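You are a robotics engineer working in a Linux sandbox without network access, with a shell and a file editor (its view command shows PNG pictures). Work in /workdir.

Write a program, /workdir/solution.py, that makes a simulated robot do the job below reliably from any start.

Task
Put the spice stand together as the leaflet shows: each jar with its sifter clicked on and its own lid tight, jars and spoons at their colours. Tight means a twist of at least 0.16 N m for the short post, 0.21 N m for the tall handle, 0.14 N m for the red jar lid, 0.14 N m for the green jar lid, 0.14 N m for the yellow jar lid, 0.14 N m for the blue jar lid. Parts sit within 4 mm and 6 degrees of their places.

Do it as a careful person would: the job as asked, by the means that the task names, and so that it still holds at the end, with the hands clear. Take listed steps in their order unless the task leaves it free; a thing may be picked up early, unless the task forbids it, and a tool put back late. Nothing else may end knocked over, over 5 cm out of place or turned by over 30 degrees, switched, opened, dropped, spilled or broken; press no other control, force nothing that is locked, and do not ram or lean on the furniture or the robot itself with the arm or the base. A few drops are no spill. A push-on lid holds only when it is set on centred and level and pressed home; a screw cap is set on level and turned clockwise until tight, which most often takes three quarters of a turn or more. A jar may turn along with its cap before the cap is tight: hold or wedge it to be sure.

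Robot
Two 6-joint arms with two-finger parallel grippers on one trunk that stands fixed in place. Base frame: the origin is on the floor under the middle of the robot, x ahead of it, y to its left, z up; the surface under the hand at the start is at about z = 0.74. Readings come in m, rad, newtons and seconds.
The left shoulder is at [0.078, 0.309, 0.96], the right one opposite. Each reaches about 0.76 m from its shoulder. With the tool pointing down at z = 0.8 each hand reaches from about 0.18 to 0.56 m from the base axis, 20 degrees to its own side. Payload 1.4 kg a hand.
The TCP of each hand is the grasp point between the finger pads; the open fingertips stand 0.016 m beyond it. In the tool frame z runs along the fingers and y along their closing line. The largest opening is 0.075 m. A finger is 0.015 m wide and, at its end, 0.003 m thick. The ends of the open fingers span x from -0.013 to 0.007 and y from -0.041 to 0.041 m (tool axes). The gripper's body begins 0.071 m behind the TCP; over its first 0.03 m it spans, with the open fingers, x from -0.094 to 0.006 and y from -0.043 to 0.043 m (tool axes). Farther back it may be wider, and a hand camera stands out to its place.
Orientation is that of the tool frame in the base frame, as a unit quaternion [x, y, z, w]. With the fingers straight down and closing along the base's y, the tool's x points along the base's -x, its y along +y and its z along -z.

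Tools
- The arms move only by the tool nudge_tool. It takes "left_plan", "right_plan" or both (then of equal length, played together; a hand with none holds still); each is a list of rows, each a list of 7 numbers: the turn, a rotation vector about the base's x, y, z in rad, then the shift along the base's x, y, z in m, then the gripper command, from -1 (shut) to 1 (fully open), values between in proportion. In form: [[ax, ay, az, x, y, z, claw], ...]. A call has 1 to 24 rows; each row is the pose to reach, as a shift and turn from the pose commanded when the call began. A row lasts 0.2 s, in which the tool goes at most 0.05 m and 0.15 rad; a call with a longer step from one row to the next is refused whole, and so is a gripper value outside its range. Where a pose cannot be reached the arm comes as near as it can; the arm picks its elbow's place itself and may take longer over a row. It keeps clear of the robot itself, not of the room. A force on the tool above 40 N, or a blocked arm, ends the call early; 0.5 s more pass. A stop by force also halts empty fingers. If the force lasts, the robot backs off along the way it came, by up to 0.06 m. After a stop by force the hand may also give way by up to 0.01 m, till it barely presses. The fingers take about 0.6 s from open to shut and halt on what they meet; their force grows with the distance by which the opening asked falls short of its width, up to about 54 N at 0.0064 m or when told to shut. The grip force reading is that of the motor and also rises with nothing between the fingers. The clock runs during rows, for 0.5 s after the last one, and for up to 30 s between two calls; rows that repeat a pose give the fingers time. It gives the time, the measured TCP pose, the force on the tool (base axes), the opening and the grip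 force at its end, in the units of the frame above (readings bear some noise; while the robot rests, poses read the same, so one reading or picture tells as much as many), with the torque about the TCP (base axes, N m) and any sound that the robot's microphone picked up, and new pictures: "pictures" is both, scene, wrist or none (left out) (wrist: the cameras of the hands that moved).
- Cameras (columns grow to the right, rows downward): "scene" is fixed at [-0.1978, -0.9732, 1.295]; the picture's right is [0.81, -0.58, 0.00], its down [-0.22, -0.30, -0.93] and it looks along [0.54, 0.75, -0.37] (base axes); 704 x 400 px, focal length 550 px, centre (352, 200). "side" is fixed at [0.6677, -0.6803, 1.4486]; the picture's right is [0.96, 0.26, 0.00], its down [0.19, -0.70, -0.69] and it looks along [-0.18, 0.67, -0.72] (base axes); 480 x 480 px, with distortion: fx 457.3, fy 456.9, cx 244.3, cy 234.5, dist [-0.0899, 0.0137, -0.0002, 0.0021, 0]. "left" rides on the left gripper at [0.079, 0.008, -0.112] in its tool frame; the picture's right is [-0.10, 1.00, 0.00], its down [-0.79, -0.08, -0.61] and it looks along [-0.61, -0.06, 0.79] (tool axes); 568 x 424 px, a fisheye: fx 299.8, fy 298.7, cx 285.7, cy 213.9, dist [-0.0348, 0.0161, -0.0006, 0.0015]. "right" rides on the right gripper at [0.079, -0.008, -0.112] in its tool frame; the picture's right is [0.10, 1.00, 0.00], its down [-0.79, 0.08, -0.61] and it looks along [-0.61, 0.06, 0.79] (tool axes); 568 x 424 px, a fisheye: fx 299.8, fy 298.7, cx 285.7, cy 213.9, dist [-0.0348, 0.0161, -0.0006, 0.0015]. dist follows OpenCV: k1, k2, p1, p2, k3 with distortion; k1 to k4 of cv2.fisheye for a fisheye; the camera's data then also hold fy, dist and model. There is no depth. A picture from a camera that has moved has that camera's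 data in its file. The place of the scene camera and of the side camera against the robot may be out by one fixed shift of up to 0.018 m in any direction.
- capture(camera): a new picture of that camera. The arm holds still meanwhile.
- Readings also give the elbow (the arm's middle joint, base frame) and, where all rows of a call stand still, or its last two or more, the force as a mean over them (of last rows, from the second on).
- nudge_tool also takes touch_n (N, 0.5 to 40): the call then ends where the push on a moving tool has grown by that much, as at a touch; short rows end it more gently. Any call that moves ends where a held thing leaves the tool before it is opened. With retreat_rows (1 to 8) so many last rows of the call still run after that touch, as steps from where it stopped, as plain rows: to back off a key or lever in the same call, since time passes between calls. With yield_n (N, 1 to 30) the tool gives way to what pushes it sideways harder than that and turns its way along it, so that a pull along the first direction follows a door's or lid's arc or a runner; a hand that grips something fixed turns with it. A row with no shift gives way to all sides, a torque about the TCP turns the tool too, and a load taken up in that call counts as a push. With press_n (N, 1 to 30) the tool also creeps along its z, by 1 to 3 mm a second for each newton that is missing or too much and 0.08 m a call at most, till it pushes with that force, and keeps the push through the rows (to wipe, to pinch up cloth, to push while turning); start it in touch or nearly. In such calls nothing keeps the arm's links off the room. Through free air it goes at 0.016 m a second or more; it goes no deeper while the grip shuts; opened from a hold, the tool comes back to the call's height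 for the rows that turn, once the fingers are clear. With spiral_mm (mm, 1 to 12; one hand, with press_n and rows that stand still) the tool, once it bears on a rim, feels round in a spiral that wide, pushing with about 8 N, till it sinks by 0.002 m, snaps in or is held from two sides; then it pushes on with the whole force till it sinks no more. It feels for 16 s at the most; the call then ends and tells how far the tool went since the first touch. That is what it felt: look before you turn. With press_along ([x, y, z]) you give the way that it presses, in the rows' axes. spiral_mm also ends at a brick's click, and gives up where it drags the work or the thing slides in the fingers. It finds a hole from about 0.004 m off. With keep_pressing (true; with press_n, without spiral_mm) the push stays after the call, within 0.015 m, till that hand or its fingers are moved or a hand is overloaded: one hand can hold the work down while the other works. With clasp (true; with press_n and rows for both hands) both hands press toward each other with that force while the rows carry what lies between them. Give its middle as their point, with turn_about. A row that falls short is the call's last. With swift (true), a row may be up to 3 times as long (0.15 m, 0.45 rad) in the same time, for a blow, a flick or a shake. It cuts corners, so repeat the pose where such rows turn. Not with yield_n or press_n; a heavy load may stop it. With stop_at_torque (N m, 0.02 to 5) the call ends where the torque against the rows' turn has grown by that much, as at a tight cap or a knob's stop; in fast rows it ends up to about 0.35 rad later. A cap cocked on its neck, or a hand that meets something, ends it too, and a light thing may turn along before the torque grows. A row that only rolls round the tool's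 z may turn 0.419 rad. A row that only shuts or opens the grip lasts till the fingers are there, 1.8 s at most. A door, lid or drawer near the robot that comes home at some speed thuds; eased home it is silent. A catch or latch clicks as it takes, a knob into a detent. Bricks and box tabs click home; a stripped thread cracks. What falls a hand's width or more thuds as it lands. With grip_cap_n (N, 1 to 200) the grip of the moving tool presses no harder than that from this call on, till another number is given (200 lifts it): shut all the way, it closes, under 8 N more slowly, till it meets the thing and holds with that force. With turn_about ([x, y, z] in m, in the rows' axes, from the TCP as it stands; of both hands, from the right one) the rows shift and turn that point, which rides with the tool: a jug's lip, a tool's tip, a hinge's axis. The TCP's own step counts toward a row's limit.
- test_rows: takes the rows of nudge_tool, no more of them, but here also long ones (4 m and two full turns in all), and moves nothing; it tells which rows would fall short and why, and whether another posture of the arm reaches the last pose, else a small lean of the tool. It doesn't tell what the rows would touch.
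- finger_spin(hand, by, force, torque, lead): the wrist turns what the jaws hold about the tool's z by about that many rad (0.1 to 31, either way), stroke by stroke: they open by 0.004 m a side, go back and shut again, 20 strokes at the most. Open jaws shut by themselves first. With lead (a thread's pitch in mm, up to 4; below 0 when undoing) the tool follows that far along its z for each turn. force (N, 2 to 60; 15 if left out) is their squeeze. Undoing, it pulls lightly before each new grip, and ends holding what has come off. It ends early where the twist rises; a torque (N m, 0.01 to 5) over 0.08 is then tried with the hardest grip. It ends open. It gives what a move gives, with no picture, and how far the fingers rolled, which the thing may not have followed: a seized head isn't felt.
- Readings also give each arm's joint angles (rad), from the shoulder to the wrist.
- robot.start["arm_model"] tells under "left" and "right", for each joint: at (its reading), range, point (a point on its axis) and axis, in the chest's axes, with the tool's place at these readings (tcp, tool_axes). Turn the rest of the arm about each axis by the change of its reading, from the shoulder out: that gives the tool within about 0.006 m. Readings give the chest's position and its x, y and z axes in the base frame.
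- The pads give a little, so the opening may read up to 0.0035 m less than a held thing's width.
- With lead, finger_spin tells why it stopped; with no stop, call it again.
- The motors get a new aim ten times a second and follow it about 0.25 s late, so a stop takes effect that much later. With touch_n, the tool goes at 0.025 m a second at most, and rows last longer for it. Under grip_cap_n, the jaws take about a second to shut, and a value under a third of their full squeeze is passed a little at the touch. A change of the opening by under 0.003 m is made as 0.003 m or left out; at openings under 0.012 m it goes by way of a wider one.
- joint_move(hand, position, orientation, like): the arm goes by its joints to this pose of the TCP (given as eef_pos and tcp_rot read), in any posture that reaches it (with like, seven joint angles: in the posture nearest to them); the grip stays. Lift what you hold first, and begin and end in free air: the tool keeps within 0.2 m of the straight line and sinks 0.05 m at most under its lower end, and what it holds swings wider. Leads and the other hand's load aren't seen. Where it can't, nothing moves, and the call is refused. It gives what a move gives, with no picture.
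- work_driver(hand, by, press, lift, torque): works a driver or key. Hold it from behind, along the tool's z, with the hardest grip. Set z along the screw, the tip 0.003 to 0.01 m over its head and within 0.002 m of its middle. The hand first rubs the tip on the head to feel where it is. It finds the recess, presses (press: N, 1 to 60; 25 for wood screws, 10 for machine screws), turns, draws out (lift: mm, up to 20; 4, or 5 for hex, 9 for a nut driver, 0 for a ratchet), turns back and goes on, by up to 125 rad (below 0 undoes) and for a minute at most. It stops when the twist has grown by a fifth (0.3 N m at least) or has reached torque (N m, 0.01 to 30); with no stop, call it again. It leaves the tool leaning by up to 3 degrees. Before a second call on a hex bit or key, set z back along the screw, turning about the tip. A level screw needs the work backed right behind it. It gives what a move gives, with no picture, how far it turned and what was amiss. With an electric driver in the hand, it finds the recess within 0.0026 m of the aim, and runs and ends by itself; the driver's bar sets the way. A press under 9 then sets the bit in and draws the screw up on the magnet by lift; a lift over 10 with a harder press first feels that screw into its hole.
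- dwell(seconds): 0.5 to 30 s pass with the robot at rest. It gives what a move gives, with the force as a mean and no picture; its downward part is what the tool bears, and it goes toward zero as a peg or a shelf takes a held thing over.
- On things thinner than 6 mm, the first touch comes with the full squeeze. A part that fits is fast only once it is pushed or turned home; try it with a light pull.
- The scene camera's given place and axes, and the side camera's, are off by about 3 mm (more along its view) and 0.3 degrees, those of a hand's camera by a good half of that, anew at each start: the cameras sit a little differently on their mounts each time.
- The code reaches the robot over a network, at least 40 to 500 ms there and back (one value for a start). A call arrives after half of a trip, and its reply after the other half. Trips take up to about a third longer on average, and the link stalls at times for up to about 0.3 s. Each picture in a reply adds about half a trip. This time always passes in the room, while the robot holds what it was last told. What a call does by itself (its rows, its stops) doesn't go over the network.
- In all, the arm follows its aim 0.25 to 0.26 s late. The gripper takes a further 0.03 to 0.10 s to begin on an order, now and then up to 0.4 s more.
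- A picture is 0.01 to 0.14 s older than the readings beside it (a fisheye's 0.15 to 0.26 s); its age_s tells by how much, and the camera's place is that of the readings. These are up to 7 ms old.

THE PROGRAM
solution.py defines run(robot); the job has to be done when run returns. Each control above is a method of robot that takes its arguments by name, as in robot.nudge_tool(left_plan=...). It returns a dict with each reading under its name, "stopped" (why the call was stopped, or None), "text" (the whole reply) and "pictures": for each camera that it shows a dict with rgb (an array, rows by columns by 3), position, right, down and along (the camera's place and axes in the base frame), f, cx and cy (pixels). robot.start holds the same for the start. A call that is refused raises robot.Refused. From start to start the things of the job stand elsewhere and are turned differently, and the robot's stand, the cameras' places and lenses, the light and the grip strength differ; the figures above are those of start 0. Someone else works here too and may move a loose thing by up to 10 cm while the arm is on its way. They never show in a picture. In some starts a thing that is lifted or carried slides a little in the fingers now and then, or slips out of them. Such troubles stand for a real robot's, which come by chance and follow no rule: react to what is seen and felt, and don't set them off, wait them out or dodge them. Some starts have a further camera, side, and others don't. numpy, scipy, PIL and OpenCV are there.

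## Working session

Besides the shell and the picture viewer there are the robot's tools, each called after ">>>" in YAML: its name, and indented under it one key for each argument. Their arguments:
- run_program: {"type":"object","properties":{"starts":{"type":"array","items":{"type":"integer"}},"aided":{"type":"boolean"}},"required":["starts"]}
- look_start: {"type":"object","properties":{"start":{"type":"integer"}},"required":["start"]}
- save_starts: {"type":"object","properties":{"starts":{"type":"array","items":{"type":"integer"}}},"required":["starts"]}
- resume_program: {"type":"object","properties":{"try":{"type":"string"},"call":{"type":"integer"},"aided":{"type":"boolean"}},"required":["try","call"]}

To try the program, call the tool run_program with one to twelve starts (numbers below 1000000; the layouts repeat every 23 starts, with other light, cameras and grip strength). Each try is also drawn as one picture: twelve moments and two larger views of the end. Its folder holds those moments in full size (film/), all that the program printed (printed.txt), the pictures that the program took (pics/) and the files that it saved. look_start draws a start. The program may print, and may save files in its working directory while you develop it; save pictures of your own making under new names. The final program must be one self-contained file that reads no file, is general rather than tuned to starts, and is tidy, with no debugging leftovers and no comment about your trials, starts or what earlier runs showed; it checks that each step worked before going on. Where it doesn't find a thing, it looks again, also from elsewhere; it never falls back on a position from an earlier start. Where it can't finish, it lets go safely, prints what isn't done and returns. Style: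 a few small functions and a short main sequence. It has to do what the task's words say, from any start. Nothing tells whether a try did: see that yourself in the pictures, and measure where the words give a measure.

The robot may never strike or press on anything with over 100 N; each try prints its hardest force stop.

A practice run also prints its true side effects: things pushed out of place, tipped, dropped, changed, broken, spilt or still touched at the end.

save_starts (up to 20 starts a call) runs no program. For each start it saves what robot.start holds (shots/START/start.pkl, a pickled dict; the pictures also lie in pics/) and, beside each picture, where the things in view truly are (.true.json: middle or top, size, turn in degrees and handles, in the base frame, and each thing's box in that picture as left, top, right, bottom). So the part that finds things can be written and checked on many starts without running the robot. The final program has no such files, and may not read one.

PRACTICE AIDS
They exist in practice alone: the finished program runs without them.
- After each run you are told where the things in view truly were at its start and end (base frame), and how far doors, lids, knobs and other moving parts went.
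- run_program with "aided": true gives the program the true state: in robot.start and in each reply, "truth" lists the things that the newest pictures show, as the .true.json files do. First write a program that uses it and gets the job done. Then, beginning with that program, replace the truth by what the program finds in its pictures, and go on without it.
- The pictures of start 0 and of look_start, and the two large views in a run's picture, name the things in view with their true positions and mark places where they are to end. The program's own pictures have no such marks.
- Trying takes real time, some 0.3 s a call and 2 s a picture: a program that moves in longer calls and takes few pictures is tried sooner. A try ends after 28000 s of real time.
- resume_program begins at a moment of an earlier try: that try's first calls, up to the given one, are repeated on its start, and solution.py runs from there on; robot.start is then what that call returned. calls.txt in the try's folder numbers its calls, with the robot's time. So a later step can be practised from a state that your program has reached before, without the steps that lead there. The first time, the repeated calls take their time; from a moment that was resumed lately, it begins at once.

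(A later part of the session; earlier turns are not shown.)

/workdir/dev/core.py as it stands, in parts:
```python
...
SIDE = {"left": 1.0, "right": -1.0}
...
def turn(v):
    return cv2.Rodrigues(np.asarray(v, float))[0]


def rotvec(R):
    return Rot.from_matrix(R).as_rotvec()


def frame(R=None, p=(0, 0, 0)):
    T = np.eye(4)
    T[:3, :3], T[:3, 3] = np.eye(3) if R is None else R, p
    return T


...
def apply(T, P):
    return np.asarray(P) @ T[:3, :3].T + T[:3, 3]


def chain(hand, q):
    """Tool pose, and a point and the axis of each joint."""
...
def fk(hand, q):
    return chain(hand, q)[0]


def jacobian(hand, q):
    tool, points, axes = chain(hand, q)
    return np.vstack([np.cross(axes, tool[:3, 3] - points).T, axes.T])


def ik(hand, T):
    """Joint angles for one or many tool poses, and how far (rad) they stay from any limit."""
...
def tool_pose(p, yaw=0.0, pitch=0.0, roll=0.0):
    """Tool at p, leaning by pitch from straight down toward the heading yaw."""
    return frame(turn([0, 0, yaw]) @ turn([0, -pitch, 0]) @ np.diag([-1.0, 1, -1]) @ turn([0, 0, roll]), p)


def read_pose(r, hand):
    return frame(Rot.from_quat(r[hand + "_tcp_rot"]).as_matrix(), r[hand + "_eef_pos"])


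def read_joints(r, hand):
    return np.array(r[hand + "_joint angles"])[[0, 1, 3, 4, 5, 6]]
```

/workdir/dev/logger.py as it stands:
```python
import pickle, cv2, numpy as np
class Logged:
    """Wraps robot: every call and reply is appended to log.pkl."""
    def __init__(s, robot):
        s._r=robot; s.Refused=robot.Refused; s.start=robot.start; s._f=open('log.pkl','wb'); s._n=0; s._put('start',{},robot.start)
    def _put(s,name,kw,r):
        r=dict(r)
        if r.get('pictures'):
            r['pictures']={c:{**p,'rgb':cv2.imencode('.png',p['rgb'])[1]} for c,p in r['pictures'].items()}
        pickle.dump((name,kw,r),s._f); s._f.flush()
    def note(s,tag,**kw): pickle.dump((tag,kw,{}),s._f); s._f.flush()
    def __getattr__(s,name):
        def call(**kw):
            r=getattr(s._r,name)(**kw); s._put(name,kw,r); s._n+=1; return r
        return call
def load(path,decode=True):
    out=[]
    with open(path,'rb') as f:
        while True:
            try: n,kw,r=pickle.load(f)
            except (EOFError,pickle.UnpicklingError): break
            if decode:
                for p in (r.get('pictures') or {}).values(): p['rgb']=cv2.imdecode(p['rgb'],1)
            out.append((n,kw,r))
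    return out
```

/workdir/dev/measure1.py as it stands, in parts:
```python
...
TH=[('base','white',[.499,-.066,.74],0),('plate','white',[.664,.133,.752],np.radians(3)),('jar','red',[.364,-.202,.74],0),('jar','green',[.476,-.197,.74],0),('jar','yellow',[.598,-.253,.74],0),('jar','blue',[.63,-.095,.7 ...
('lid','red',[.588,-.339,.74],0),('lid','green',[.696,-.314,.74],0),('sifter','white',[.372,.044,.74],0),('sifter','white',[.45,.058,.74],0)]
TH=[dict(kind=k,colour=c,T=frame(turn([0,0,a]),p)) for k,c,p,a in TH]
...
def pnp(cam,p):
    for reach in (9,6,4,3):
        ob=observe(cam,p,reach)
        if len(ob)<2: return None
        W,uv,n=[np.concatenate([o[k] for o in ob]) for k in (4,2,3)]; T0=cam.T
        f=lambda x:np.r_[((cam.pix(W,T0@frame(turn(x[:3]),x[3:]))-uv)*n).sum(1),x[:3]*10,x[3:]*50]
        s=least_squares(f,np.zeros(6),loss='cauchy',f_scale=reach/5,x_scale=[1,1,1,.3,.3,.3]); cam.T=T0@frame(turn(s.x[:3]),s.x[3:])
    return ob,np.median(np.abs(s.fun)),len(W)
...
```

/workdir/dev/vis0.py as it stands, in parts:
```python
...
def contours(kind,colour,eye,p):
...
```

View /workdir/pics/a.png

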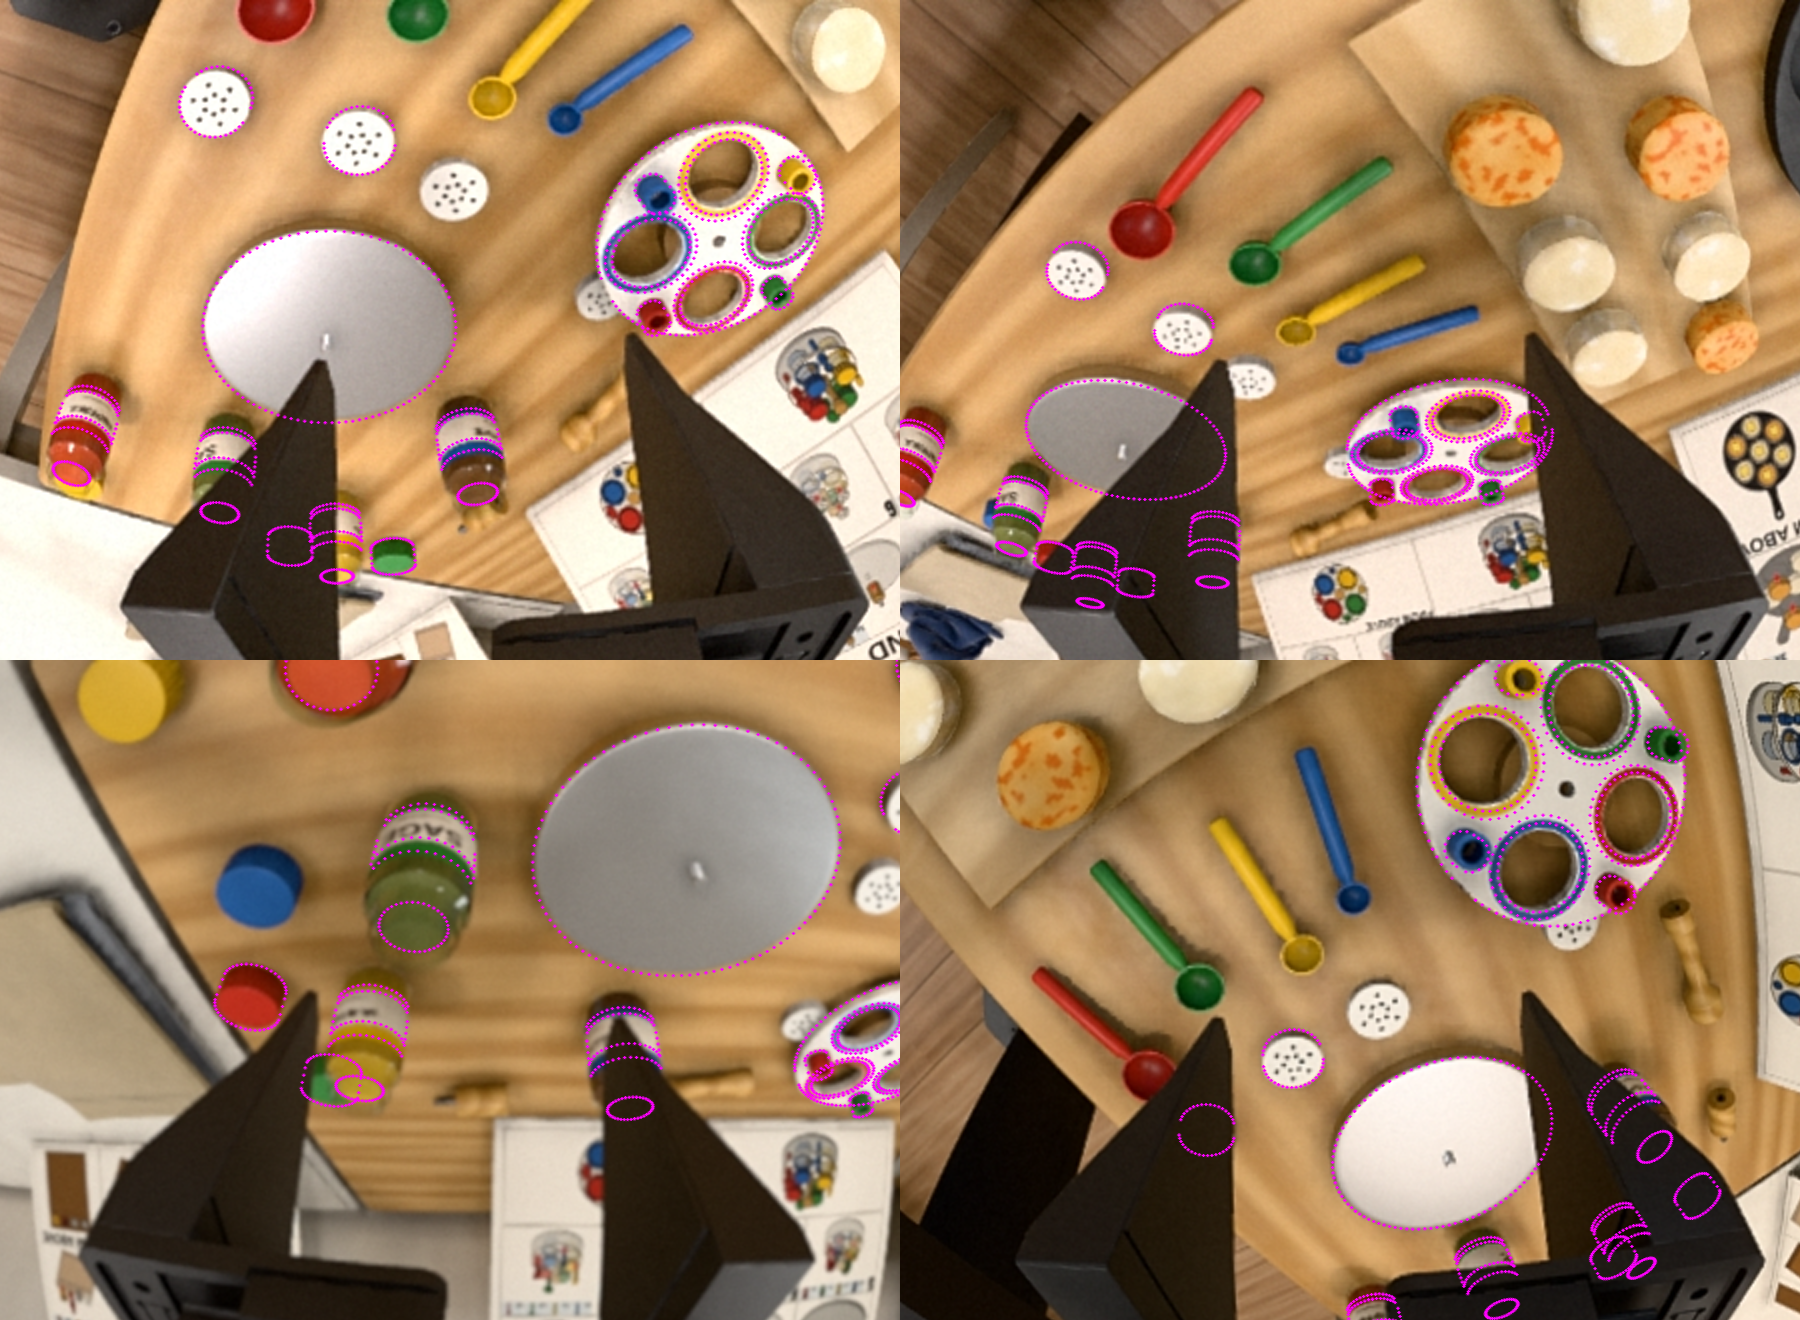

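```bash
cd /workdir/dev; cat > measure2.py <<'E'
from measure1 import *
import measure1
D=pickle.load(open('D0.pkl','rb')); cams=[]
for d in D:
    c=Cam(d['pic']); c.T=d['T']; cams.append(c)
keys=[k for k in P0 if k not in('spice_r0','spice_z0','pl_hole','sock_i','base_r')]
p=dict(P0); T0=[t['T'].copy() for t in TH]; tx=np.zeros((len(TH),2)); cc=np.zeros(3)
def pts(i,eye,idx,p):
    t=TH[i]; return apply(t['T'],contours(t['kind'],t['colour'],eye,p)[0][idx])
rel={'lid':'lid','sifter':'sif','base':'base','jar':('jar','band','spice'),'plate':('pl','ring','sock','hr','ha','sr','sa')}
N=len(keys)+2*len(TH)+3
for it in range(5):
    H=np.zeros((N,N)); g=np.zeros(N); allr=[]
    for d,cam in list(zip(D,cams))[it%2::2] if it<4 else zip(D,cams):
        res=pnp(cam,p); ob=res[0]; Js=[];rs=[];Jc=[]
        for i,idx,uv,n,W,eye in ob:
            f=lambda W,T=None:((cam.pix(W,T)-uv)*n).sum(1)
            r=f(W); J=np.zeros((len(r),N))
            for a,k in enumerate(keys):
                if k.startswith(rel[TH[i]['kind']]): J[:,a]=(f(pts(i,eye,idx,{**p,k:p[k]+1e-5}))-r)/1e-5
            for a in range(2): J[:,len(keys)+2*i+a]=(f(W+np.eye(3)[a]*1e-5)-r)/1e-5
            J[:,-3:-1]=n; J[:,-1]=((uv-cam.c)*n).sum(1)
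            Jc.append(np.array([(f(W,cam.T@frame(turn(e[:3]),e[3:]))-r)/1e-5 for e in np.eye(6)*1e-5]).T); Js.append(J); rs.append(r)
        J,r,Jc=map(np.concatenate,(Js,rs,Jc)); w=1/np.sqrt(1+(r/.5)**2); J=J*w[:,None]; Jc=Jc*w[:,None]; allr.append(np.median(abs(r))); r=r*w
        Q=np.linalg.qr(Jc)[0]; J-=Q@(Q.T@J); H+=J.T@J; g+=J.T@r
        d['T']=cam.T; d['med']=res[1]; d['info']=Jc.T@Jc
    pr=np.r_[[1/.005 if k[1]!='a' else 10 for k in keys],np.full(2*len(TH),1/.00003),1,1,1e2]
    x0=np.r_[[p[k]-P0[k] for k in keys],tx.ravel(),cc]
    dx=-np.linalg.solve(H+np.diag(pr**2),g+pr**2*x0)
    for a,k in enumerate(keys): p[k]+=dx[a]
    tx+=dx[len(keys):-3].reshape(-1,2)
    for t,T,x in zip(TH,T0,tx): t['T']=T.copy(); t['T'][:2,3]+=x
    cc+=dx[-3:]
    for cam in cams: cam.c=cam.c+dx[-3:-1]; cam.f=cam.f*(1+dx[-1])
    print(it,np.median(allr),cc)
print({k:round(float(p[k]*1000 if k[1]!='a' or k[2]!='_' else np.degrees(p[k])),2) for k in keys}); print(tx.T*1000)
pickle.dump(D,open('D1.pkl','wb')); pickle.dump(p,open('p1.pkl','wb'))
E
time python3 measure2.py
```

```text
0 0.4833847011834444 [0.247  1.1798 0.001 ]
1 0.23717096127273274 [0.7454 1.4185 0.0021]
2 0.19788600622892907 [0.5473 1.5383 0.0019]
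3 0.20684936346974053 [0.8093 1.5243 0.0025]
4 0.20141854400184012 [0.6858 1.5986 0.0026]
{'lid_r': 22.44, 'lid_h': 20.59, 'sif_r': 18.39, 'sif_h': 8.57, 'base_h': 14.66, 'jar_r': 23.23, 'band0': 19.09, 'band1': 25.11, 'band2': 50.07, 'band3': 60.9, 'spice_z': 80.81, 'spice_r': 13.51, 'pl_t': 8.29, 'pl_r': 81.61, 'ring_o': 30.26, 'ring_i': 25.07, 'sock_r': 9.75, 'sock_z': 22.33, 'hr_green': 50.57, 'ha_green': 44.57, 'sr_green': 67.5, 'sa_green': -0.04, 'hr_yellow': 49.95, 'ha_yellow': 134.48, 'sr_yellow': 67.39, 'sa_yellow': 89.63, 'hr_blue': 49.76, 'ha_blue': 225.27, 'sr_blue': 67.0, 'sa_blue': 179.74, 'hr_red': 50.42, 'ha_red': 315.32, 'sr_red': 67.1, 'sa_red': 270.22}
[[ 0.0502  0.0202 -0.1043  0.0249 -0.0319  0.1512  0.0465 -0.0064  0.0233 -0.1737]
 [ 0.0384  0.0165 -0.079  -0.1035  0.0511 -0.0672  0.0147 -0.0277  0.1761 -0.0194]]
real	1m18.535s
user	1m17.852s
sys	0m1.096s
```

```bash
cd /workdir/dev; cat > measure3.py <<'E'
from measure0 import *
D=pickle.load(open('D1.pkl','rb'))
np.set_printoptions(precision=2,suppress=True,linewidth=190)
def grav(h,q):
    tool,pts,ax=chain(h,q)
    coms=[(1,(pts[1]+pts[2])/2,1.3),(2,(pts[2]+pts[3])/2,0.9),(3,(pts[3]+pts[4])/2,.45),(4,pts[4],.4),(5,pts[4]+tool[:3,2]*.06,.6)]
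    return np.array([sum(m*np.cross(c-pts[j],[0,0,-9.81])@ax[j] for k,c,m in coms if k>=j) for j in range(6)])
for s in (0,23,46):
  for h in SIDE:
    d=[x for x in D if x['s']==s and x['h']==h and x['med']<.4]
    q=np.array([read_joints(x['rd'],h) for x in d]); G=np.array([grav(h,a) for a in q])
    M=[inv(read_pose(x['rd'],h))@x['read'] for x in d]; M=M[0]
    sg=np.sign(np.diff(q,axis=0,prepend=q[:1]))
    def err(T,x):
        E=inv(x['T'])@T; return np.r_[rotvec(E[:3,:3]),E[:3,3]]
    e0=np.array([err(x['read'],x) for x in d])
    print(s,h,len(d),'raw rms deg',np.degrees(np.sqrt((e0[:,:3]**2).mean(0))),'mm',np.sqrt((e0[:,3:]**2).mean(0))*1000)
    for name in ('off','off+grav','off+grav+sgn','all'):
        def f(p,raw=False):
            out=[]
            for a,g,k,x in zip(q,G,sg,d):
                dq=p[:6]+(name!='off')*p[18:24]*g+('sgn' in name or name=='all')*p[24:30]*np.tanh(g/.05)+(name=='all')*p[30:36]*k
                T=frame(turn(p[6:9]),p[9:12])@x['read']@inv(M)@inv(fk(h,a))@fk(h,a+dq)@M@frame(turn(p[12:15]),p[15:18])
                out.append(err(T,x))
            out=np.array(out)
            return out if raw else np.r_[(out/([.003]*3+[.001]*3)).ravel(),p/np.r_[[.05]*6,[.003]*3,[.002]*3,[.003]*3,[.002]*3,[.05]*18]]
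        r=least_squares(f,np.zeros(36),loss='soft_l1'); e=f(r.x,True); p=r.x
        print('   %-13s'%name,'deg',np.degrees(np.sqrt((e[:,:3]**2).mean(0))),'mm',np.sqrt((e[:,3:]**2).mean(0))*1000)
        if name=='all': print('      off',np.degrees(p[:6]),'base',np.degrees(p[6:9]),p[9:12]*1e3,'cam',np.degrees(p[12:15]),p[15:18]*1e3,'\n      grav',np.degrees(p[18:24]),'sgn',np.degrees(p[24:30]),'dir',np.degrees(p[30:36]))
print(G.mean(0),G.std(0))
E
time python3 measure3.py
```

```text
0 left 44 raw rms deg [1.01 2.92 3.53] mm [7.8  1.96 1.09]
   off           deg [0.15 0.19 0.13] mm [0.8  0.92 0.52]
   off+grav      deg [0.12 0.16 0.12] mm [0.77 0.93 0.52]
   off+grav+sgn  deg [0.1  0.15 0.12] mm [0.75 0.93 0.53]
   all           deg [0.09 0.11 0.1 ] mm [0.76 0.8  0.41]
      off [-0.03  0.38 -0.31  0.18  0.65 -4.05] base [ 0.09 -0.58 -0.09] [11.23 -0.83 -1.65] cam [-0.35  0.07  0.09] [-1.02 -0.13 -0.51] 
      grav [-0.    0.02  0.06  0.52 -0.58  0.  ] sgn [ 0.    0.38 -0.31  1.05  0.19 -0.  ] dir [-0.12 -0.03  0.06  0.03 -0.08 -0.04]
0 right 43 raw rms deg [0.98 1.28 1.59] mm [3.1  2.53 2.76]
   off           deg [0.15 0.18 0.18] mm [0.63 0.72 0.71]
   off+grav      deg [0.11 0.16 0.16] mm [0.65 0.69 0.76]
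   off+grav+sgn  deg [0.11 0.15 0.16] mm [0.66 0.7  0.76]
   all           deg [0.1  0.14 0.12] mm [0.59 0.62 0.62]
      off [-0.38  0.11 -0.57  0.54 -1.41 -1.71] base [-0.01 -0.99  0.08] [21.24 -0.16 -3.85] cam [-0.26 -0.05 -0.08] [ 2.31  1.35 -2.11] 
      grav [ 0.    0.04  0.24  0.28  0.5  -0.  ] sgn [-0.    0.11 -0.57  1.04  0.04  0.  ] dir [-0.11 -0.05 -0.   -0.02 -0.07 -0.05]
23 left 44 raw rms deg [1.16 2.85 3.42] mm [8.79 2.29 1.07]
   off           deg [0.23 0.45 0.39] mm [1.05 1.39 0.8 ]
   off+grav      deg [0.22 0.43 0.38] mm [1.05 1.38 0.8 ]
   off+grav+sgn  deg [0.21 0.41 0.38] mm [1.03 1.38 0.81]
   all           deg [0.19 0.36 0.24] mm [1.07 1.29 0.74]
      off [ 0.05  0.27  0.11  0.9   0.85 -3.87] base [ 0.09 -0.28 -0.08] [ 6.36  0.35 -2.23] cam [-0.25  0.08  0.08] [-0.1   0.63  0.03] 
      grav [-0.    0.02 -0.2   0.49 -1.09 -0.  ] sgn [-0.    0.27  0.11  0.81  0.29  0.  ] dir [-0.16 -0.06 -0.07 -0.07 -0.14 -0.28]
23 right 44 raw rms deg [1.03 1.36 1.69] mm [7.26 3.19 3.62]
   off           deg [0.31 0.55 0.58] mm [2.05 1.15 1.18]
   off+grav      deg [0.27 0.53 0.58] mm [2.08 1.1  1.17]
   off+grav+sgn  deg [0.27 0.53 0.58] mm [2.08 1.1  1.17]
   all           deg [0.21 0.38 0.42] mm [1.8  0.94 0.89]
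      off [-0.43 -0.07  0.12  1.03 -1.27 -1.96] base [ 0.02 -0.78  0.08] [18.89 -0.61 -7.03] cam [-0.27  0.06  0.05] [-0.27  0.51  0.38] 
      grav [-0.    0.07 -0.17  0.45  0.83 -0.  ] sgn [ 0.   -0.07  0.12  1.14 -0.05  0.  ] dir [-0.16 -0.1  -0.13 -0.19 -0.19 -0.49]
46 left 44 raw rms deg [0.95 2.91 3.64] mm [10.17  1.84  2.36]
   off           deg [0.12 0.19 0.11] mm [0.76 0.86 0.53]
   off+grav      deg [0.1  0.16 0.11] mm [0.75 0.86 0.54]
   off+grav+sgn  deg [0.09 0.16 0.11] mm [0.74 0.87 0.55]
   all           deg [0.09 0.13 0.09] mm [0.7  0.73 0.46]
      off [-0.07  0.38 -0.13  0.54  0.65 -4.2 ] base [ 0.1  -0.61 -0.1 ] [11.73 -0.83 -0.85] cam [-0.41  0.13  0.09] [ 0.75 -0.76 -2.21] 
      grav [-0.    0.01  0.    0.41 -0.16  0.  ] sgn [ 0.    0.38 -0.13  0.62  0.13 -0.  ] dir [-0.11 -0.04  0.02  0.   -0.06 -0.03]
46 right 44 raw rms deg [0.98 1.44 1.67] mm [4.39 3.8  2.77]
   off           deg [0.13 0.16 0.14] mm [0.6  0.68 0.65]
   off+grav      deg [0.1  0.14 0.12] mm [0.65 0.63 0.68]
   off+grav+sgn  deg [0.09 0.14 0.12] mm [0.66 0.63 0.68]
   all           deg [0.07 0.12 0.1 ] mm [0.61 0.43 0.52]
      off [-0.35  0.03 -0.29  0.78 -1.3  -1.98] base [ 0.04 -0.91  0.07] [19.79 -0.98 -4.25] cam [-0.26  0.02 -0.03] [ 2.73  2.57 -0.31] 
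      grav [-0.    0.05  0.12  0.36  0.58 -0.  ] sgn [-0.    0.03 -0.29  0.87  0.    0.  ] dir [-0.1  -0.05 -0.01 -0.02 -0.07 -0.07]
[ 0.    8.48  4.94  0.42  0.02 -0.  ] [0.   1.87 0.12 0.2  0.07 0.  ]
real	1m36.400s
user	1m44.626s
sys	0m0.140s
```

```bash
cd /workdir
cat > /tmp/t.py <<'E'
import sys; sys.path.insert(0,'/workdir/dev')
from core import *
from logger import load
np.set_printoptions(precision=2,suppress=True,linewidth=170)
for s in (0,23,46):
  L=load(f'/workdir/runs/006_start{s}/log.pkl',False)
  for h in SIDE:
    X=[];Y=[];Js=[];Es=[]
    for i,(n,kw,r) in enumerate(L):
        if n=='cmd' and kw['hand']==h:
            r=L[i-1][2]; q=read_joints(r,h); qc,sp=ik(h,kw['T'])
            if sp<0.15: continue
            J=jacobian(h,q); Js.append(J); Es.append(qc-q); Y.append(np.r_[r[h+'_force'],r[h+'_moment']])
    Y=np.array(Y)
    for lam in (0,.03,.1):
        X=np.array([-np.linalg.solve(J@J.T+lam**2*np.eye(6),J)*e for J,e in zip(Js,Es)])
        k=np.linalg.lstsq(X[:,:3].reshape(-1,6),Y[:,:3].ravel(),rcond=None)[0]
        k2=np.linalg.lstsq(X[:,3:].reshape(-1,6),Y[:,3:].ravel(),rcond=None)[0]
        print(s,h,lam,'kF',k,'res',np.std(X@k-Y,0)[:3],'of',Y.std(0),'kM',k2,np.std(X@k2-Y,0)[3:])
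E
python3 /tmp/t.py
```

```text
0 left 0 kF [33.63 64.42 -4.92 24.18 11.15  1.43] res [2.77 1.62 1.4 ] of [4.67 2.81 1.63 0.07 0.08 0.05] kM [-2.54  1.34 -2.34  4.39  5.25  3.71] [0.04 0.04 0.05]
0 left 0.03 kF [34.72 64.91  6.88 22.27 10.75  1.66] res [2.6  1.52 1.27] of [4.67 2.81 1.63 0.07 0.08 0.05] kM [-2.67  1.33 -2.19  4.43  5.28  3.78] [0.04 0.04 0.05]
0 left 0.1 kF [41.06 77.15 64.84 21.38  9.76  4.44] res [2.2  1.3  1.19] of [4.67 2.81 1.63 0.07 0.08 0.05] kM [-4.03  1.46 -1.18  5.01  5.59  4.48] [0.04 0.04 0.05]
0 right 0 kF [ 42.48  54.95  11.75 -13.14  -5.83   1.45] res [3.02 2.31 1.59] of [4.86 3.31 1.67 0.06 0.07 0.06] kM [-5.18  0.01 -0.8   2.68  5.33  5.29] [0.04 0.05 0.04]
0 right 0.03 kF [42.08 61.37 11.56 -5.78 -4.02  1.13] res [3.07 2.34 1.62] of [4.86 3.31 1.67 0.06 0.07 0.06] kM [-5.13  0.16 -1.01  2.96  5.34  5.34] [0.04 0.05 0.04]
0 right 0.1 kF [43.95 76.55 40.03 17.5   0.81  1.76] res [3.37 2.49 1.85] of [4.86 3.31 1.67 0.06 0.07 0.06] kM [-4.52  0.65 -1.95  4.17  5.4   5.84] [0.04 0.05 0.04]
23 left 0 kF [25.98 42.65 31.91  1.02  2.09 -3.2 ] res [2.39 1.42 0.85] of [4.7  2.82 1.39 0.06 0.08 0.06] kM [-4.01 -0.52  0.09  2.94  4.93  4.96] [0.04 0.05 0.04]
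23 left 0.03 kF [26.42 45.36 35.29  1.74  2.5  -3.3 ] res [2.42 1.44 0.84] of [4.7  2.82 1.39 0.06 0.08 0.06] kM [-4.13 -0.43 -0.02  3.14  4.97  5.05] [0.04 0.05 0.04]
23 left 0.1 kF [31.24 60.61 64.39  6.83  2.48 -2.96] res [2.62 1.52 1.02] of [4.7  2.82 1.39 0.06 0.08 0.06] kM [-4.61 -0.11 -0.85  4.59  5.26  5.92] [0.04 0.05 0.04]
23 right 0 kF [34.13 42.08 11.74 -6.69 11.67  9.74] res [3.37 2.7  1.65] of [4.9  3.17 1.69 0.06 0.07 0.06] kM [-0.59  0.46 -1.08  3.    4.74  5.18] [0.04 0.05 0.04]
23 right 0.03 kF [34.97 48.69 18.74 -3.18 13.36  9.41] res [3.22 2.57 1.53] of [4.9  3.17 1.69 0.06 0.07 0.06] kM [-0.57  0.64 -1.    3.1   4.76  5.24] [0.04 0.05 0.04]
23 right 0.1 kF [40.57 71.78 64.38 12.13 19.13  9.93] res [3.03 2.3  1.6 ] of [4.9  3.17 1.69 0.06 0.07 0.06] kM [-0.25  1.38 -0.16  3.75  4.91  5.82] [0.04 0.05 0.04]
46 left 0 kF [25.61 53.5  26.78 -0.52 20.98 -6.19] res [2.85 1.92 1.32] of [5.06 3.07 1.63 0.06 0.08 0.06] kM [-5.29  1.16 -0.76  3.1   5.09  4.92] [0.04 0.05 0.04]
46 left 0.03 kF [25.97 57.34 34.04  2.98 22.04 -6.38] res [2.67 1.85 1.2 ] of [5.06 3.07 1.63 0.06 0.08 0.06] kM [-5.47  1.19 -0.31  3.08  5.13  5.01] [0.04 0.05 0.04]
46 left 0.1 kF [31.1  75.04 77.86 16.11 24.77 -5.69] res [2.56 1.8  1.34] of [5.06 3.07 1.63 0.06 0.08 0.06] kM [-6.85  1.68  1.38  3.74  5.42  5.83] [0.04 0.05 0.04]
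46 right 0 kF [30.62 41.06 28.54 11.72 12.25  6.45] res [2.68 2.1  1.32] of [5.06 3.7  1.79 0.06 0.07 0.06] kM [-7.01 -0.16 -0.72  3.79  4.85  5.83] [0.04 0.04 0.04]
46 right 0.03 kF [31.2  49.07 33.46 15.85 13.17  6.17] res [2.61 2.11 1.27] of [5.06 3.7  1.79 0.06 0.07 0.06] kM [-6.98 -0.06 -0.78  4.08  4.85  5.88] [0.04 0.04 0.04]
46 right 0.1 kF [36.23 75.12 74.56 29.51 17.09  7.04] res [2.81 2.33 1.56] of [5.06 3.7  1.79 0.06 0.07 0.06] kM [-6.44  0.22 -1.26  5.66  4.89  6.45] [0.04 0.04 0.04]
```

```bash
cd /workdir; cat > dev/exp.py <<'E'
import sys; sys.path.insert(0,'/workdir/dev')
from core import *
from logger import Logged
np.set_printoptions(precision=1,suppress=True,linewidth=190)
def fine_joints(r,h):
    q=read_joints(r,h); J=jacobian(h,q)[:3]; e=np.array(r[h+'_eef_pos'])-fk(h,q)[:3,3]
    return q+J.T@np.linalg.solve(J@J.T+0.15**2*np.eye(3),e)
class X:
    def __init__(s,robot): s.robot=Logged(robot); s.cmd={}; s.r=robot.start; s.grip={'left':1,'right':1}
    def jm(s,h,T):
        assert ik(h,T)[1]>0.02,(h,ik(h,T))
        s.r=s.robot.joint_move(hand=h,position=T[:3,3].tolist(),orientation=Rot.from_matrix(T[:3,:3]).as_quat().tolist()); s.cmd[h]=T; return s.r
    def rows(s,h,Ts,grip=None,pic='none',**kw):
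        if grip is not None: s.grip[h]=grip
        C=s.cmd[h]; rows=[[*map(float,rotvec(T[:3,:3]@C[:3,:3].T)),*map(float,T[:3,3]-C[:3,3]),float(s.grip[h])] for T in Ts]
        s.r=s.robot.nudge_tool(**{h+'_plan':rows},pictures=pic,**kw); s.cmd[h]=Ts[-1]
        if s.r['stopped'] or 'press_n' in kw: s.cmd[h]=read_pose(s.r,h)
        return s.r
    def line(s,h,T,grip=None,hold=0,step=0.04,**kw):
        C=s.cmd[h]; w=rotvec(T[:3,:3]@C[:3,:3].T); d=T[:3,3]-C[:3,3]
        n=int(max(np.linalg.norm(w)/0.14,np.linalg.norm(d)/step))+1
        return s.rows(h,[frame(turn(w*f)@C[:3,:3],C[:3,3]+d*f) for f in [min(1,(i+1)/n) for i in range(n+hold)]],grip,**kw)
    def q(s,h): return fine_joints(s.r,h)
    def brief(s,h,tag=''):
        r=s.r; print(tag,'t',r['time_s'],'stop',r['stopped'],'p',r[h+'_eef_pos'],'F',r[h+'_force'],'M',r[h+'_moment'],'gap',r[h+'_finger_gap'],r[h+'_grasp_force'],[l for l in r['text'].split('\n') if not l.startswith(('left_','right_','chest','time_s')) and 'joints allow' not in l])
E
cat > solution.py <<'E'
import sys; sys.path.insert(0,'/workdir/dev')
from exp import *
def run(robot):
    x=X(robot); rng=np.random.default_rng(0)
    x.jm('left',tool_pose([0.25,0.42,1.0],0.3))
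    h='right'; T0=tool_pose([0.42,-0.12,0.92],0.5,0.15,0.5); x.jm(h,T0); q0=ik(h,T0)[0]
    lag=np.array([4,14,10,9,8,6])*1e-3
    for f in np.r_[np.arange(0,2.6,.25),np.arange(2.25,-2.6,-.25)]:
        x.rows(h,[fk(h,q0+f*lag)]); print('%.2f'%f,(x.q(h)-q0)*1000,(f*lag+q0-x.q(h))*1000)
    x.robot.dwell(seconds=3); x.r=x.robot.dwell(seconds=1); print('dwell',(x.q(h)-q0)*1000)
    for mode in ('ff','dither'):
        E=[]
        for k in range(12):
            T=frame(turn(rng.normal(size=3)*.03)@T0[:3,:3],T0[:3,3]+rng.normal(size=3)*.01); qt=ik(h,T)[0]; row=[]; bias=np.zeros(6)
            for it in range(4):
                d=qt-x.q(h)
                if mode=='ff': x.rows(h,[fk(h,qt+np.clip(d/.0015,-1,1)*lag)])
                else:
                    if it: bias+=d
                    x.rows(h,[fk(h,qt+bias+a*lag) for a in (1.9,-1.7,1.5,-1.35,1.2,-1.05,.9,-.7,0)])
                row.append(np.linalg.norm(np.array(x.r[h+'_eef_pos'])-T[:3,3])*1000)
            E.append(row)
        print(mode); print(np.array(E).T)
    # gripper pictures
    P=[0.38,-0.12,0.95]; x.jm('right',tool_pose(P,0.5))
    x.jm('left',tool_pose([0.40,0.06,1.02],-1.4,1.0))
    for roll,grip in ((0,1),(0.6,1),(1.07,1),(1.07,-1),(1.9,1),(-0.5,1),(-1.2,1),(-1.9,1),(-1.9,-1)):
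        x.line('right',tool_pose(P,0.5,0.1,roll),grip,hold=3); x.brief('right',roll)
        x.robot.capture(camera='left')
    for g in (1,0.5,0,-0.5,-1): x.line('right',x.cmd['right'],g,hold=3,pic='wrist')
    x.jm('left',tool_pose([0.25,0.42,1.0],0.3))
    # push on the base's stud
    x.jm('right',tool_pose([0.499,-0.066,0.86],0.5,0.45)); x.line('right',x.cmd['right'],0,hold=3)
    x.line('right',tool_pose([0.499,-0.066,0.78],0.5,0.45),pic='wrist'); x.brief('right','above')
    x.line('right',tool_pose([0.499,-0.066,0.755],0.5,0.45),step=.003,touch_n=4,pic='wrist'); x.brief('right','touch')
    x.line('right',x.cmd['right'],-1,hold=4,pic='wrist'); x.brief('right','grip')
    for k in range(4):
        T=x.cmd['right'].copy(); T[0,3]-=0.012; x.line('right',T,step=.005,pic='wrist'); x.brief('right','pull'); print([t['centre'] for t in x.r['truth'] if 'base' in t['name']])
    x.line('right',x.cmd['right'],1,hold=3); T=x.cmd['right'].copy(); T[2,3]+=.1; x.line('right',T)
E
```

```text
(no output)
```

>>> run_program:
  starts: [0]
  aided: true

```text
start 0: the program crashed; ended at 94 s after 88 calls; force stops 0; side effects: none; picture: runs/007_start0/film.png
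truly, at the start (base frame, m): spice stand base middle [0.499, -0.066, 0.754], turned -89.0 degrees; holder plate middle [0.664, 0.133, 0.763], turned -87.0 degrees; paprika spice jar middle [0.364, -0.202, 0.785], turned 170.0 degrees; red measuring spoon middle [0.369, 0.142, 0.746], turned -170.0 degrees; sage spice jar middle [0.476, -0.197, 0.785], turned -96.0 degrees; green measuring spoon middle [0.432, 0.171, 0.746], turned -176.0 degrees; mustard spice jar middle [0.598, -0.253, 0.785], turned -66.0 degrees; yellow measuring spoon middle [0.493, 0.155, 0.745], turned 179.0 degrees; allspice spice jar middle [0.63, -0.095, 0.785], turned -21.0 degrees; blue measuring spoon middle [0.54, 0.166, 0.745], turned 168.0 degrees; short post middle [0.728, -0.205, 0.753], turned -90.0 degrees; tall handle middle [0.718, -0.025, 0.753], turned 13.0 degrees; white sifter middle [0.372, 0.044, 0.744], turned -84.0 degrees; red jar lid middle [0.588, -0.339, 0.75], turned -97.0 degrees; white sifter middle [0.45, 0.058, 0.744], turned 82.0 degrees; green jar lid middle [0.696, -0.314, 0.75], turned -90.0 degrees
truly, at the end (base frame, m): spice stand base middle [0.499, -0.066, 0.754], turned -89.0 degrees; holder plate middle [0.664, 0.133, 0.763], turned -87.0 degrees; paprika spice jar middle [0.364, -0.202, 0.785], turned 170.0 degrees; red measuring spoon middle [0.369, 0.142, 0.746], turned -170.0 degrees; sage spice jar middle [0.476, -0.197, 0.785], turned -96.0 degrees; green measuring spoon middle [0.432, 0.171, 0.746], turned -176.0 degrees; mustard spice jar middle [0.598, -0.253, 0.785], turned -66.0 degrees; yellow measuring spoon middle [0.493, 0.155, 0.745], turned 179.0 degrees; allspice spice jar middle [0.63, -0.095, 0.785], turned -21.0 degrees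; blue measuring spoon middle [0.54, 0.166, 0.745], turned 168.0 degrees; short post middle [0.728, -0.205, 0.753], turned -90.0 degrees; tall handle middle [0.718, -0.025, 0.753], turned 13.0 degrees; white sifter middle [0.372, 0.044, 0.744], turned -84.0 degrees; red jar lid middle [0.588, -0.339, 0.75], turned -97.0 degrees; white sifter middle [0.45, 0.058, 0.744], turned 82.0 degrees; green jar lid middle [0.696, -0.314, 0.75], turned -90.0 degrees
20.3 20.9 12.3  9.   6.8] [ 0.3 -2.8 -8.4 -1.   1.   0.7]
1.00 [ 3.6 20.2 20.8 12.3  7.6  6.9] [  0.4  -6.2 -10.8  -3.3   0.4  -0.9]
0.75 [ 2.4 18.8 18.4  8.4  8.2  6.7] [  0.6  -8.3 -10.9  -1.7  -2.2  -2.2]
0.50 [ 2.5 18.7  8.8  9.9  8.1  6.8] [ -0.5 -11.7  -3.8  -5.4  -4.1  -3.8]
0.25 [ 1.5 18.3  9.2  8.6  7.7  3.8] [ -0.5 -14.8  -6.7  -6.3  -5.7  -2.3]
0.00 [-0.1 17.1  7.9  6.8  6.   3.8] [  0.1 -17.1  -7.9  -6.8  -6.   -3.8]
-0.25 [-0.4 13.7  7.   5.1  6.1  3.8] [ -0.6 -17.2  -9.5  -7.4  -8.1  -5.3]
-0.50 [-1.2 10.8  1.3  3.7  2.5  3.7] [ -0.8 -17.8  -6.3  -8.2  -6.5  -6.7]
-0.75 [-0.3  7.8 -1.5  1.2  2.  -0.2] [ -2.7 -18.3  -6.   -8.   -8.   -4.3]
-1.00 [-0.5 -2.7 -4.9 -7.5  1.1 -3.2] [ -3.5 -11.3  -5.1  -1.5  -9.1  -2.8]
-1.25 [-1.1 -4.3 -4.6 -8.5 -2.6 -3.3] [ -3.9 -13.2  -7.9  -2.7  -7.4  -4.2]
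-1.50 [ -2.5  -7.4 -10.1 -10.9  -5.9  -3.2] [ -3.5 -13.6  -4.9  -2.6  -6.1  -5.8]
-1.75 [ -2.2  -6.7 -12.4  -9.6  -5.  -10.1] [ -4.8 -17.8  -5.1  -6.1  -9.   -0.4]
-2.00 [ -4.4  -9.6 -12.5 -13.2  -7.9  -8.2] [ -3.6 -18.4  -7.5  -4.8  -8.1  -3.8]
-2.25 [ -5.1 -12.7 -17.4 -13.   -9.7  -8.3] [ -3.9 -18.8  -5.1  -7.2  -8.3  -5.2]
-2.50 [ -2.8 -17.8 -18.7 -17.9  -9.7  -8.3] [ -7.2 -17.2  -6.3  -4.6 -10.3  -6.7]
dwell [ -5.7 -19.4 -18.2 -18.9 -12.2  -8.2]
ff
[[0.4 2.2 1.1 1.  0.8 0.9 2.4 3.5 3.2 0.6 3.  2.5]
 [2.5 2.3 1.7 2.2 1.5 0.9 1.2 1.7 2.  1.  1.9 2.2]
 [1.2 2.3 1.6 1.3 0.3 1.5 1.5 1.  1.8 0.7 0.6 1.1]
 [0.9 1.1 1.  0.4 0.6 1.8 2.7 1.2 1.1 0.9 1.6 1.3]]
Traceback (most recent call last):
  File "solution.py", line 20, in run
    x.rows(h,[fk(h,qt+bias+a*lag) for a in (1.9,-1.7,1.5,-1.35,1.2,-1.05,.9,-.7,0)])
    ~~~~~~^^^^^^^^^^^^^^^^^^^^^^^^^^^^^^^^^^^^^^^^^^^^^^^^^^^^^^^^^^^^^^^^^^^^^^^^^^
  File "/workdir/dev/exp.py", line 16, in rows
    s.r=s.robot.nudge_tool(**{h+'_plan':rows},pictures=pic,**kw); s.cmd[h]=Ts[-1]
        ~~~~~~~~~~~~~~~~~~^^^^^^^^^^^^^^^^^^^^^^^^^^^^^^^^^^^^^^
  File "/workdir/dev/logger.py", line 14, in call
    r=getattr(s._r,name)(**kw); s._put(name,kw,r); s._n+=1; return r
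Refused: row 1 steps farther than a row can; nothing moved
```

```bash
cd /workdir; python3 - <<'E'
s=open('solution.py').read()
a=s.index("    for f in np.r_"); b=s.index("    # gripper pictures")
s=s[:a]+'''    for mode in ('dither','dither2','wrist'):
        E=[]
        for k in range(12):
            T=frame(turn(rng.normal(size=3)*.03)@T0[:3,:3],T0[:3,3]+rng.normal(size=3)*.01); qt=ik(h,T)[0]; row=[]; bias=np.zeros(6)
            x.line(h,T); qc=qt.copy()
            for it in range(4):
                q=x.q(h); d=qt-q
                if mode=='wrist':
                    if it==0: qc=qt+np.clip(d/.0015,-1,1)*lag
                    else:
                        J=jacobian(h,q)[:3]; w=np.array([.3,.05,.15,1,1,0.01]); e=T[:3,3]-np.array(x.r[h+'_eef_pos'])
                        d=w*(J.T@np.linalg.solve((J*w)@J.T+1e-3*np.eye(3),e)); pre=qc-q
                        mv=np.abs(d)>.0012; same=pre*np.sign(d)>0.7*lag
                        qc=np.where(mv,np.where(same,qc+d,q+d+np.sign(d)*lag*.9),q+pre*.6)
                    x.rows(h,[fk(h,qc)])
                else:
                    if it: bias+=d*.7
                    amp=(1.9,-1.7,1.5,-1.35,1.2,-1.05,.9,-.7,0) if mode=='dither' else (1.6,-1.3,1.0,-.5,0)
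                    x.rows(h,[fk(h,qt+bias+a*lag*[1,1,-1,1,1,1]) for a in amp])
                row.append(np.linalg.norm(np.array(x.r[h+'_eef_pos'])-T[:3,3])*1000)
            E.append(row)
        print(mode); print(np.array(E).T)
'''+s[b:]
open('solution.py','w').write(s)
E
```

```text
(no output)
```

>>> run_program:
  starts: [0]
  aided: true

```text
start 0: the program ran to its end; ended at 348 s after 219 calls; force stops 0; side effects: none; picture: runs/008_start0/film.png
truly, at the start (base frame, m): spice stand base middle [0.499, -0.066, 0.754], turned -89.0 degrees; holder plate middle [0.664, 0.133, 0.763], turned -87.0 degrees; paprika spice jar middle [0.364, -0.202, 0.785], turned 170.0 degrees; red measuring spoon middle [0.369, 0.142, 0.746], turned -170.0 degrees; sage spice jar middle [0.476, -0.197, 0.785], turned -96.0 degrees; green measuring spoon middle [0.432, 0.171, 0.746], turned -176.0 degrees; mustard spice jar middle [0.598, -0.253, 0.785], turned -66.0 degrees; yellow measuring spoon middle [0.493, 0.155, 0.745], turned 179.0 degrees; allspice spice jar middle [0.63, -0.095, 0.785], turned -21.0 degrees; blue measuring spoon middle [0.54, 0.166, 0.745], turned 168.0 degrees; short post middle [0.728, -0.205, 0.753], turned -90.0 degrees; tall handle middle [0.718, -0.025, 0.753], turned 13.0 degrees; white sifter middle [0.372, 0.044, 0.744], turned -84.0 degrees; red jar lid middle [0.588, -0.339, 0.75], turned -97.0 degrees; white sifter middle [0.45, 0.058, 0.744], turned 82.0 degrees; green jar lid middle [0.696, -0.314, 0.75], turned -90.0 degrees
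truly, at the end (base frame, m): spice stand base middle [0.485, -0.069, 0.754], turned -90.0 degrees; holder plate middle [0.664, 0.133, 0.763], turned -87.0 degrees; paprika spice jar middle [0.364, -0.202, 0.785], turned 170.0 degrees; red measuring spoon middle [0.369, 0.142, 0.746], turned -170.0 degrees; sage spice jar middle [0.476, -0.197, 0.785], turned -96.0 degrees; green measuring spoon middle [0.432, 0.171, 0.746], turned -176.0 degrees; mustard spice jar middle [0.598, -0.253, 0.785], turned -66.0 degrees; yellow measuring spoon middle [0.493, 0.155, 0.745], turned 179.0 degrees; allspice spice jar middle [0.63, -0.095, 0.785], turned -21.0 degrees; blue measuring spoon middle [0.54, 0.166, 0.745], turned 168.0 degrees; short post middle [0.728, -0.205, 0.753], turned -90.0 degrees; tall handle middle [0.718, -0.025, 0.753], turned 13.0 degrees; white sifter middle [0.372, 0.044, 0.744], turned -84.0 degrees; red jar lid middle [0.588, -0.339, 0.75], turned -97.0 degrees; white sifter middle [0.45, 0.058, 0.744], turned 82.0 degrees; green jar lid middle [0.696, -0.314, 0.75], turned -90.0 degrees
1.2 1.3 1.8 0.4 1.  2.1 1.5 0.8 1.2]
 [0.2 0.8 1.5 0.9 0.1 1.  0.4 1.  0.6 1.  1.2 1.3]
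 [0.6 0.7 1.4 0.5 0.7 0.6 0.3 1.1 0.4 1.1 1.  0.7]]
wrist
[[2.1 1.7 2.5 1.1 0.8 2.1 1.6 2.6 1.1 0.7 2.1 1.5]
 [0.4 0.6 1.3 2.6 0.9 0.8 1.  0.5 0.7 1.8 0.8 0.7]
 [2.7 0.6 0.8 0.9 0.5 1.7 0.7 0.6 0.5 1.3 0.5 0.9]
 [0.7 1.  2.  0.7 0.5 0.5 1.5 0.9 0.6 0.8 2.1 0.9]]
0 t 294.4 stop None p [0.3792, -0.1197, 0.9476] F [4.1, 1.6, 2.5] M [-0.03, 0.11, -0.06] gap 0.075 0.0 []
0.6 t 297.1 stop None p [0.3788, -0.1189, 0.9464] F [4.2, 1.9, 1.7] M [-0.01, 0.06, 0.03] gap 0.075 0.1 []
1.07 t 299.6 stop None p [0.3774, -0.1195, 0.9464] F [3.2, 3.4, 1.7] M [-0.03, 0.06, 0.02] gap 0.075 0.1 []
1.07 t 302.4 stop None p [0.3776, -0.1198, 0.9465] F [2.5, 2.2, 0.9] M [-0.04, 0.04, 0.0] gap 0.0 41.7 []
1.9 t 305.3 stop None p [0.3794, -0.1199, 0.9468] F [3.8, 2.1, 1.4] M [-0.06, 0.02, 0.01] gap 0.075 0.1 []
-0.5 t 310.6 stop None p [0.3806, -0.1205, 0.9489] F [3.6, 1.2, 0.4] M [0.03, 0.04, -0.03] gap 0.075 0.1 []
-1.2 t 313.6 stop None p [0.3793, -0.1201, 0.9462] F [3.0, 2.6, 1.0] M [0.0, 0.05, -0.04] gap 0.075 0.1 []
-1.9 t 316.5 stop None p [0.3791, -0.1208, 0.9466] F [2.9, 3.0, 0.9] M [-0.02, 0.07, -0.01] gap 0.075 0.1 []
-1.9 t 318.8 stop None p [0.379, -0.1209, 0.9466] F [0.7, 0.6, -0.4] M [0.02, 0.0, -0.05] gap 0.0 38.6 []
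above t 334.6 stop None p [0.5031, -0.0637, 0.788] F [5.9, 4.8, 0.5] M [-0.15, 0.09, -0.13] gap 0.038 0.1 []
touch t 335.9 stop stopped in row 2 (right hand): the force on the tool changed by as much as was asked; the commanded pose now lies on the row's line, as far along as the tool got p [0.5004, -0.0651, 0.786] F [-2.0, -0.5, -1.0] M [-0.05, -0.02, -0.02] gap 0.038 0.1 ["stopped in row 2 (right hand): the force on the tool changed by as much as was asked; the commanded pose now lies on the row's line, as far along as the tool got"]
grip t 338.0 stop None p [0.4984, -0.0626, 0.786] F [0.4, 0.1, 0.5] M [-0.05, 0.0, 0.01] gap 0.0069 54.7 []
pull t 339.5 stop None p [0.4966, -0.0605, 0.7865] F [5.4, 3.2, -0.4] M [-0.04, 0.1, 0.08] gap 0.0069 54.3 []
[[0.499, -0.066, 0.754]]
pull t 341.0 stop None p [0.4952, -0.06, 0.7868] F [9.4, 1.7, -0.6] M [0.23, 0.15, 0.14] gap 0.0069 54.1 []
[[0.499, -0.066, 0.754]]
pull t 342.5 stop None p [0.4907, -0.0607, 0.7868] F [9.4, 3.3, -0.3] M [0.12, 0.0, 0.03] gap 0.0069 54.3 []
[[0.495, -0.067, 0.754]]
pull t 344.0 stop None p [0.4795, -0.0623, 0.787] F [9.7, 2.7, 0.9] M [0.06, -0.05, 0.04] gap 0.007 53.8 []
[[0.485, -0.069, 0.754]]
```

```bash
cd /workdir; head -17 runs/008_start0/printed.txt | cut -c1-200
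```

```text
dither
[[1.5 2.6 1.6 2.  1.9 1.3 1.3 3.1 2.8 1.  1.7 2.3]
 [0.6 0.5 1.9 0.7 1.2 1.8 1.5 0.6 1.2 1.7 1.9 1.1]
 [0.6 0.5 0.6 0.9 1.9 0.3 1.2 1.4 0.8 0.6 0.5 1.4]
 [0.7 1.  1.1 0.5 0.8 1.  1.5 0.9 1.6 0.8 1.5 1.3]]
dither2
[[3.5 1.5 0.8 4.3 4.  2.5 1.9 3.3 2.7 1.2 1.6 2.8]
 [1.3 0.6 1.1 1.2 1.3 1.8 0.4 1.  2.1 1.5 0.8 1.2]
 [0.2 0.8 1.5 0.9 0.1 1.  0.4 1.  0.6 1.  1.2 1.3]
 [0.6 0.7 1.4 0.5 0.7 0.6 0.3 1.1 0.4 1.1 1.  0.7]]
wrist
[[2.1 1.7 2.5 1.1 0.8 2.1 1.6 2.6 1.1 0.7 2.1 1.5]
 [0.4 0.6 1.3 2.6 0.9 0.8 1.  0.5 0.7 1.8 0.8 0.7]
 [2.7 0.6 0.8 0.9 0.5 1.7 0.7 0.6 0.5 1.3 0.5 0.9]
 [0.7 1.  2.  0.7 0.5 0.5 1.5 0.9 0.6 0.8 2.1 0.9]]
0 t 294.4 stop None p [0.3792, -0.1197, 0.9476] F [4.1, 1.6, 2.5] M [-0.03, 0.11, -0.06] gap 0.075 0.0 []
0.6 t 297.1 stop None p [0.3788, -0.1189, 0.9464] F [4.2, 1.9, 1.7] M [-0.01, 0.06, 0.03] gap 0.075 0.1 []
```

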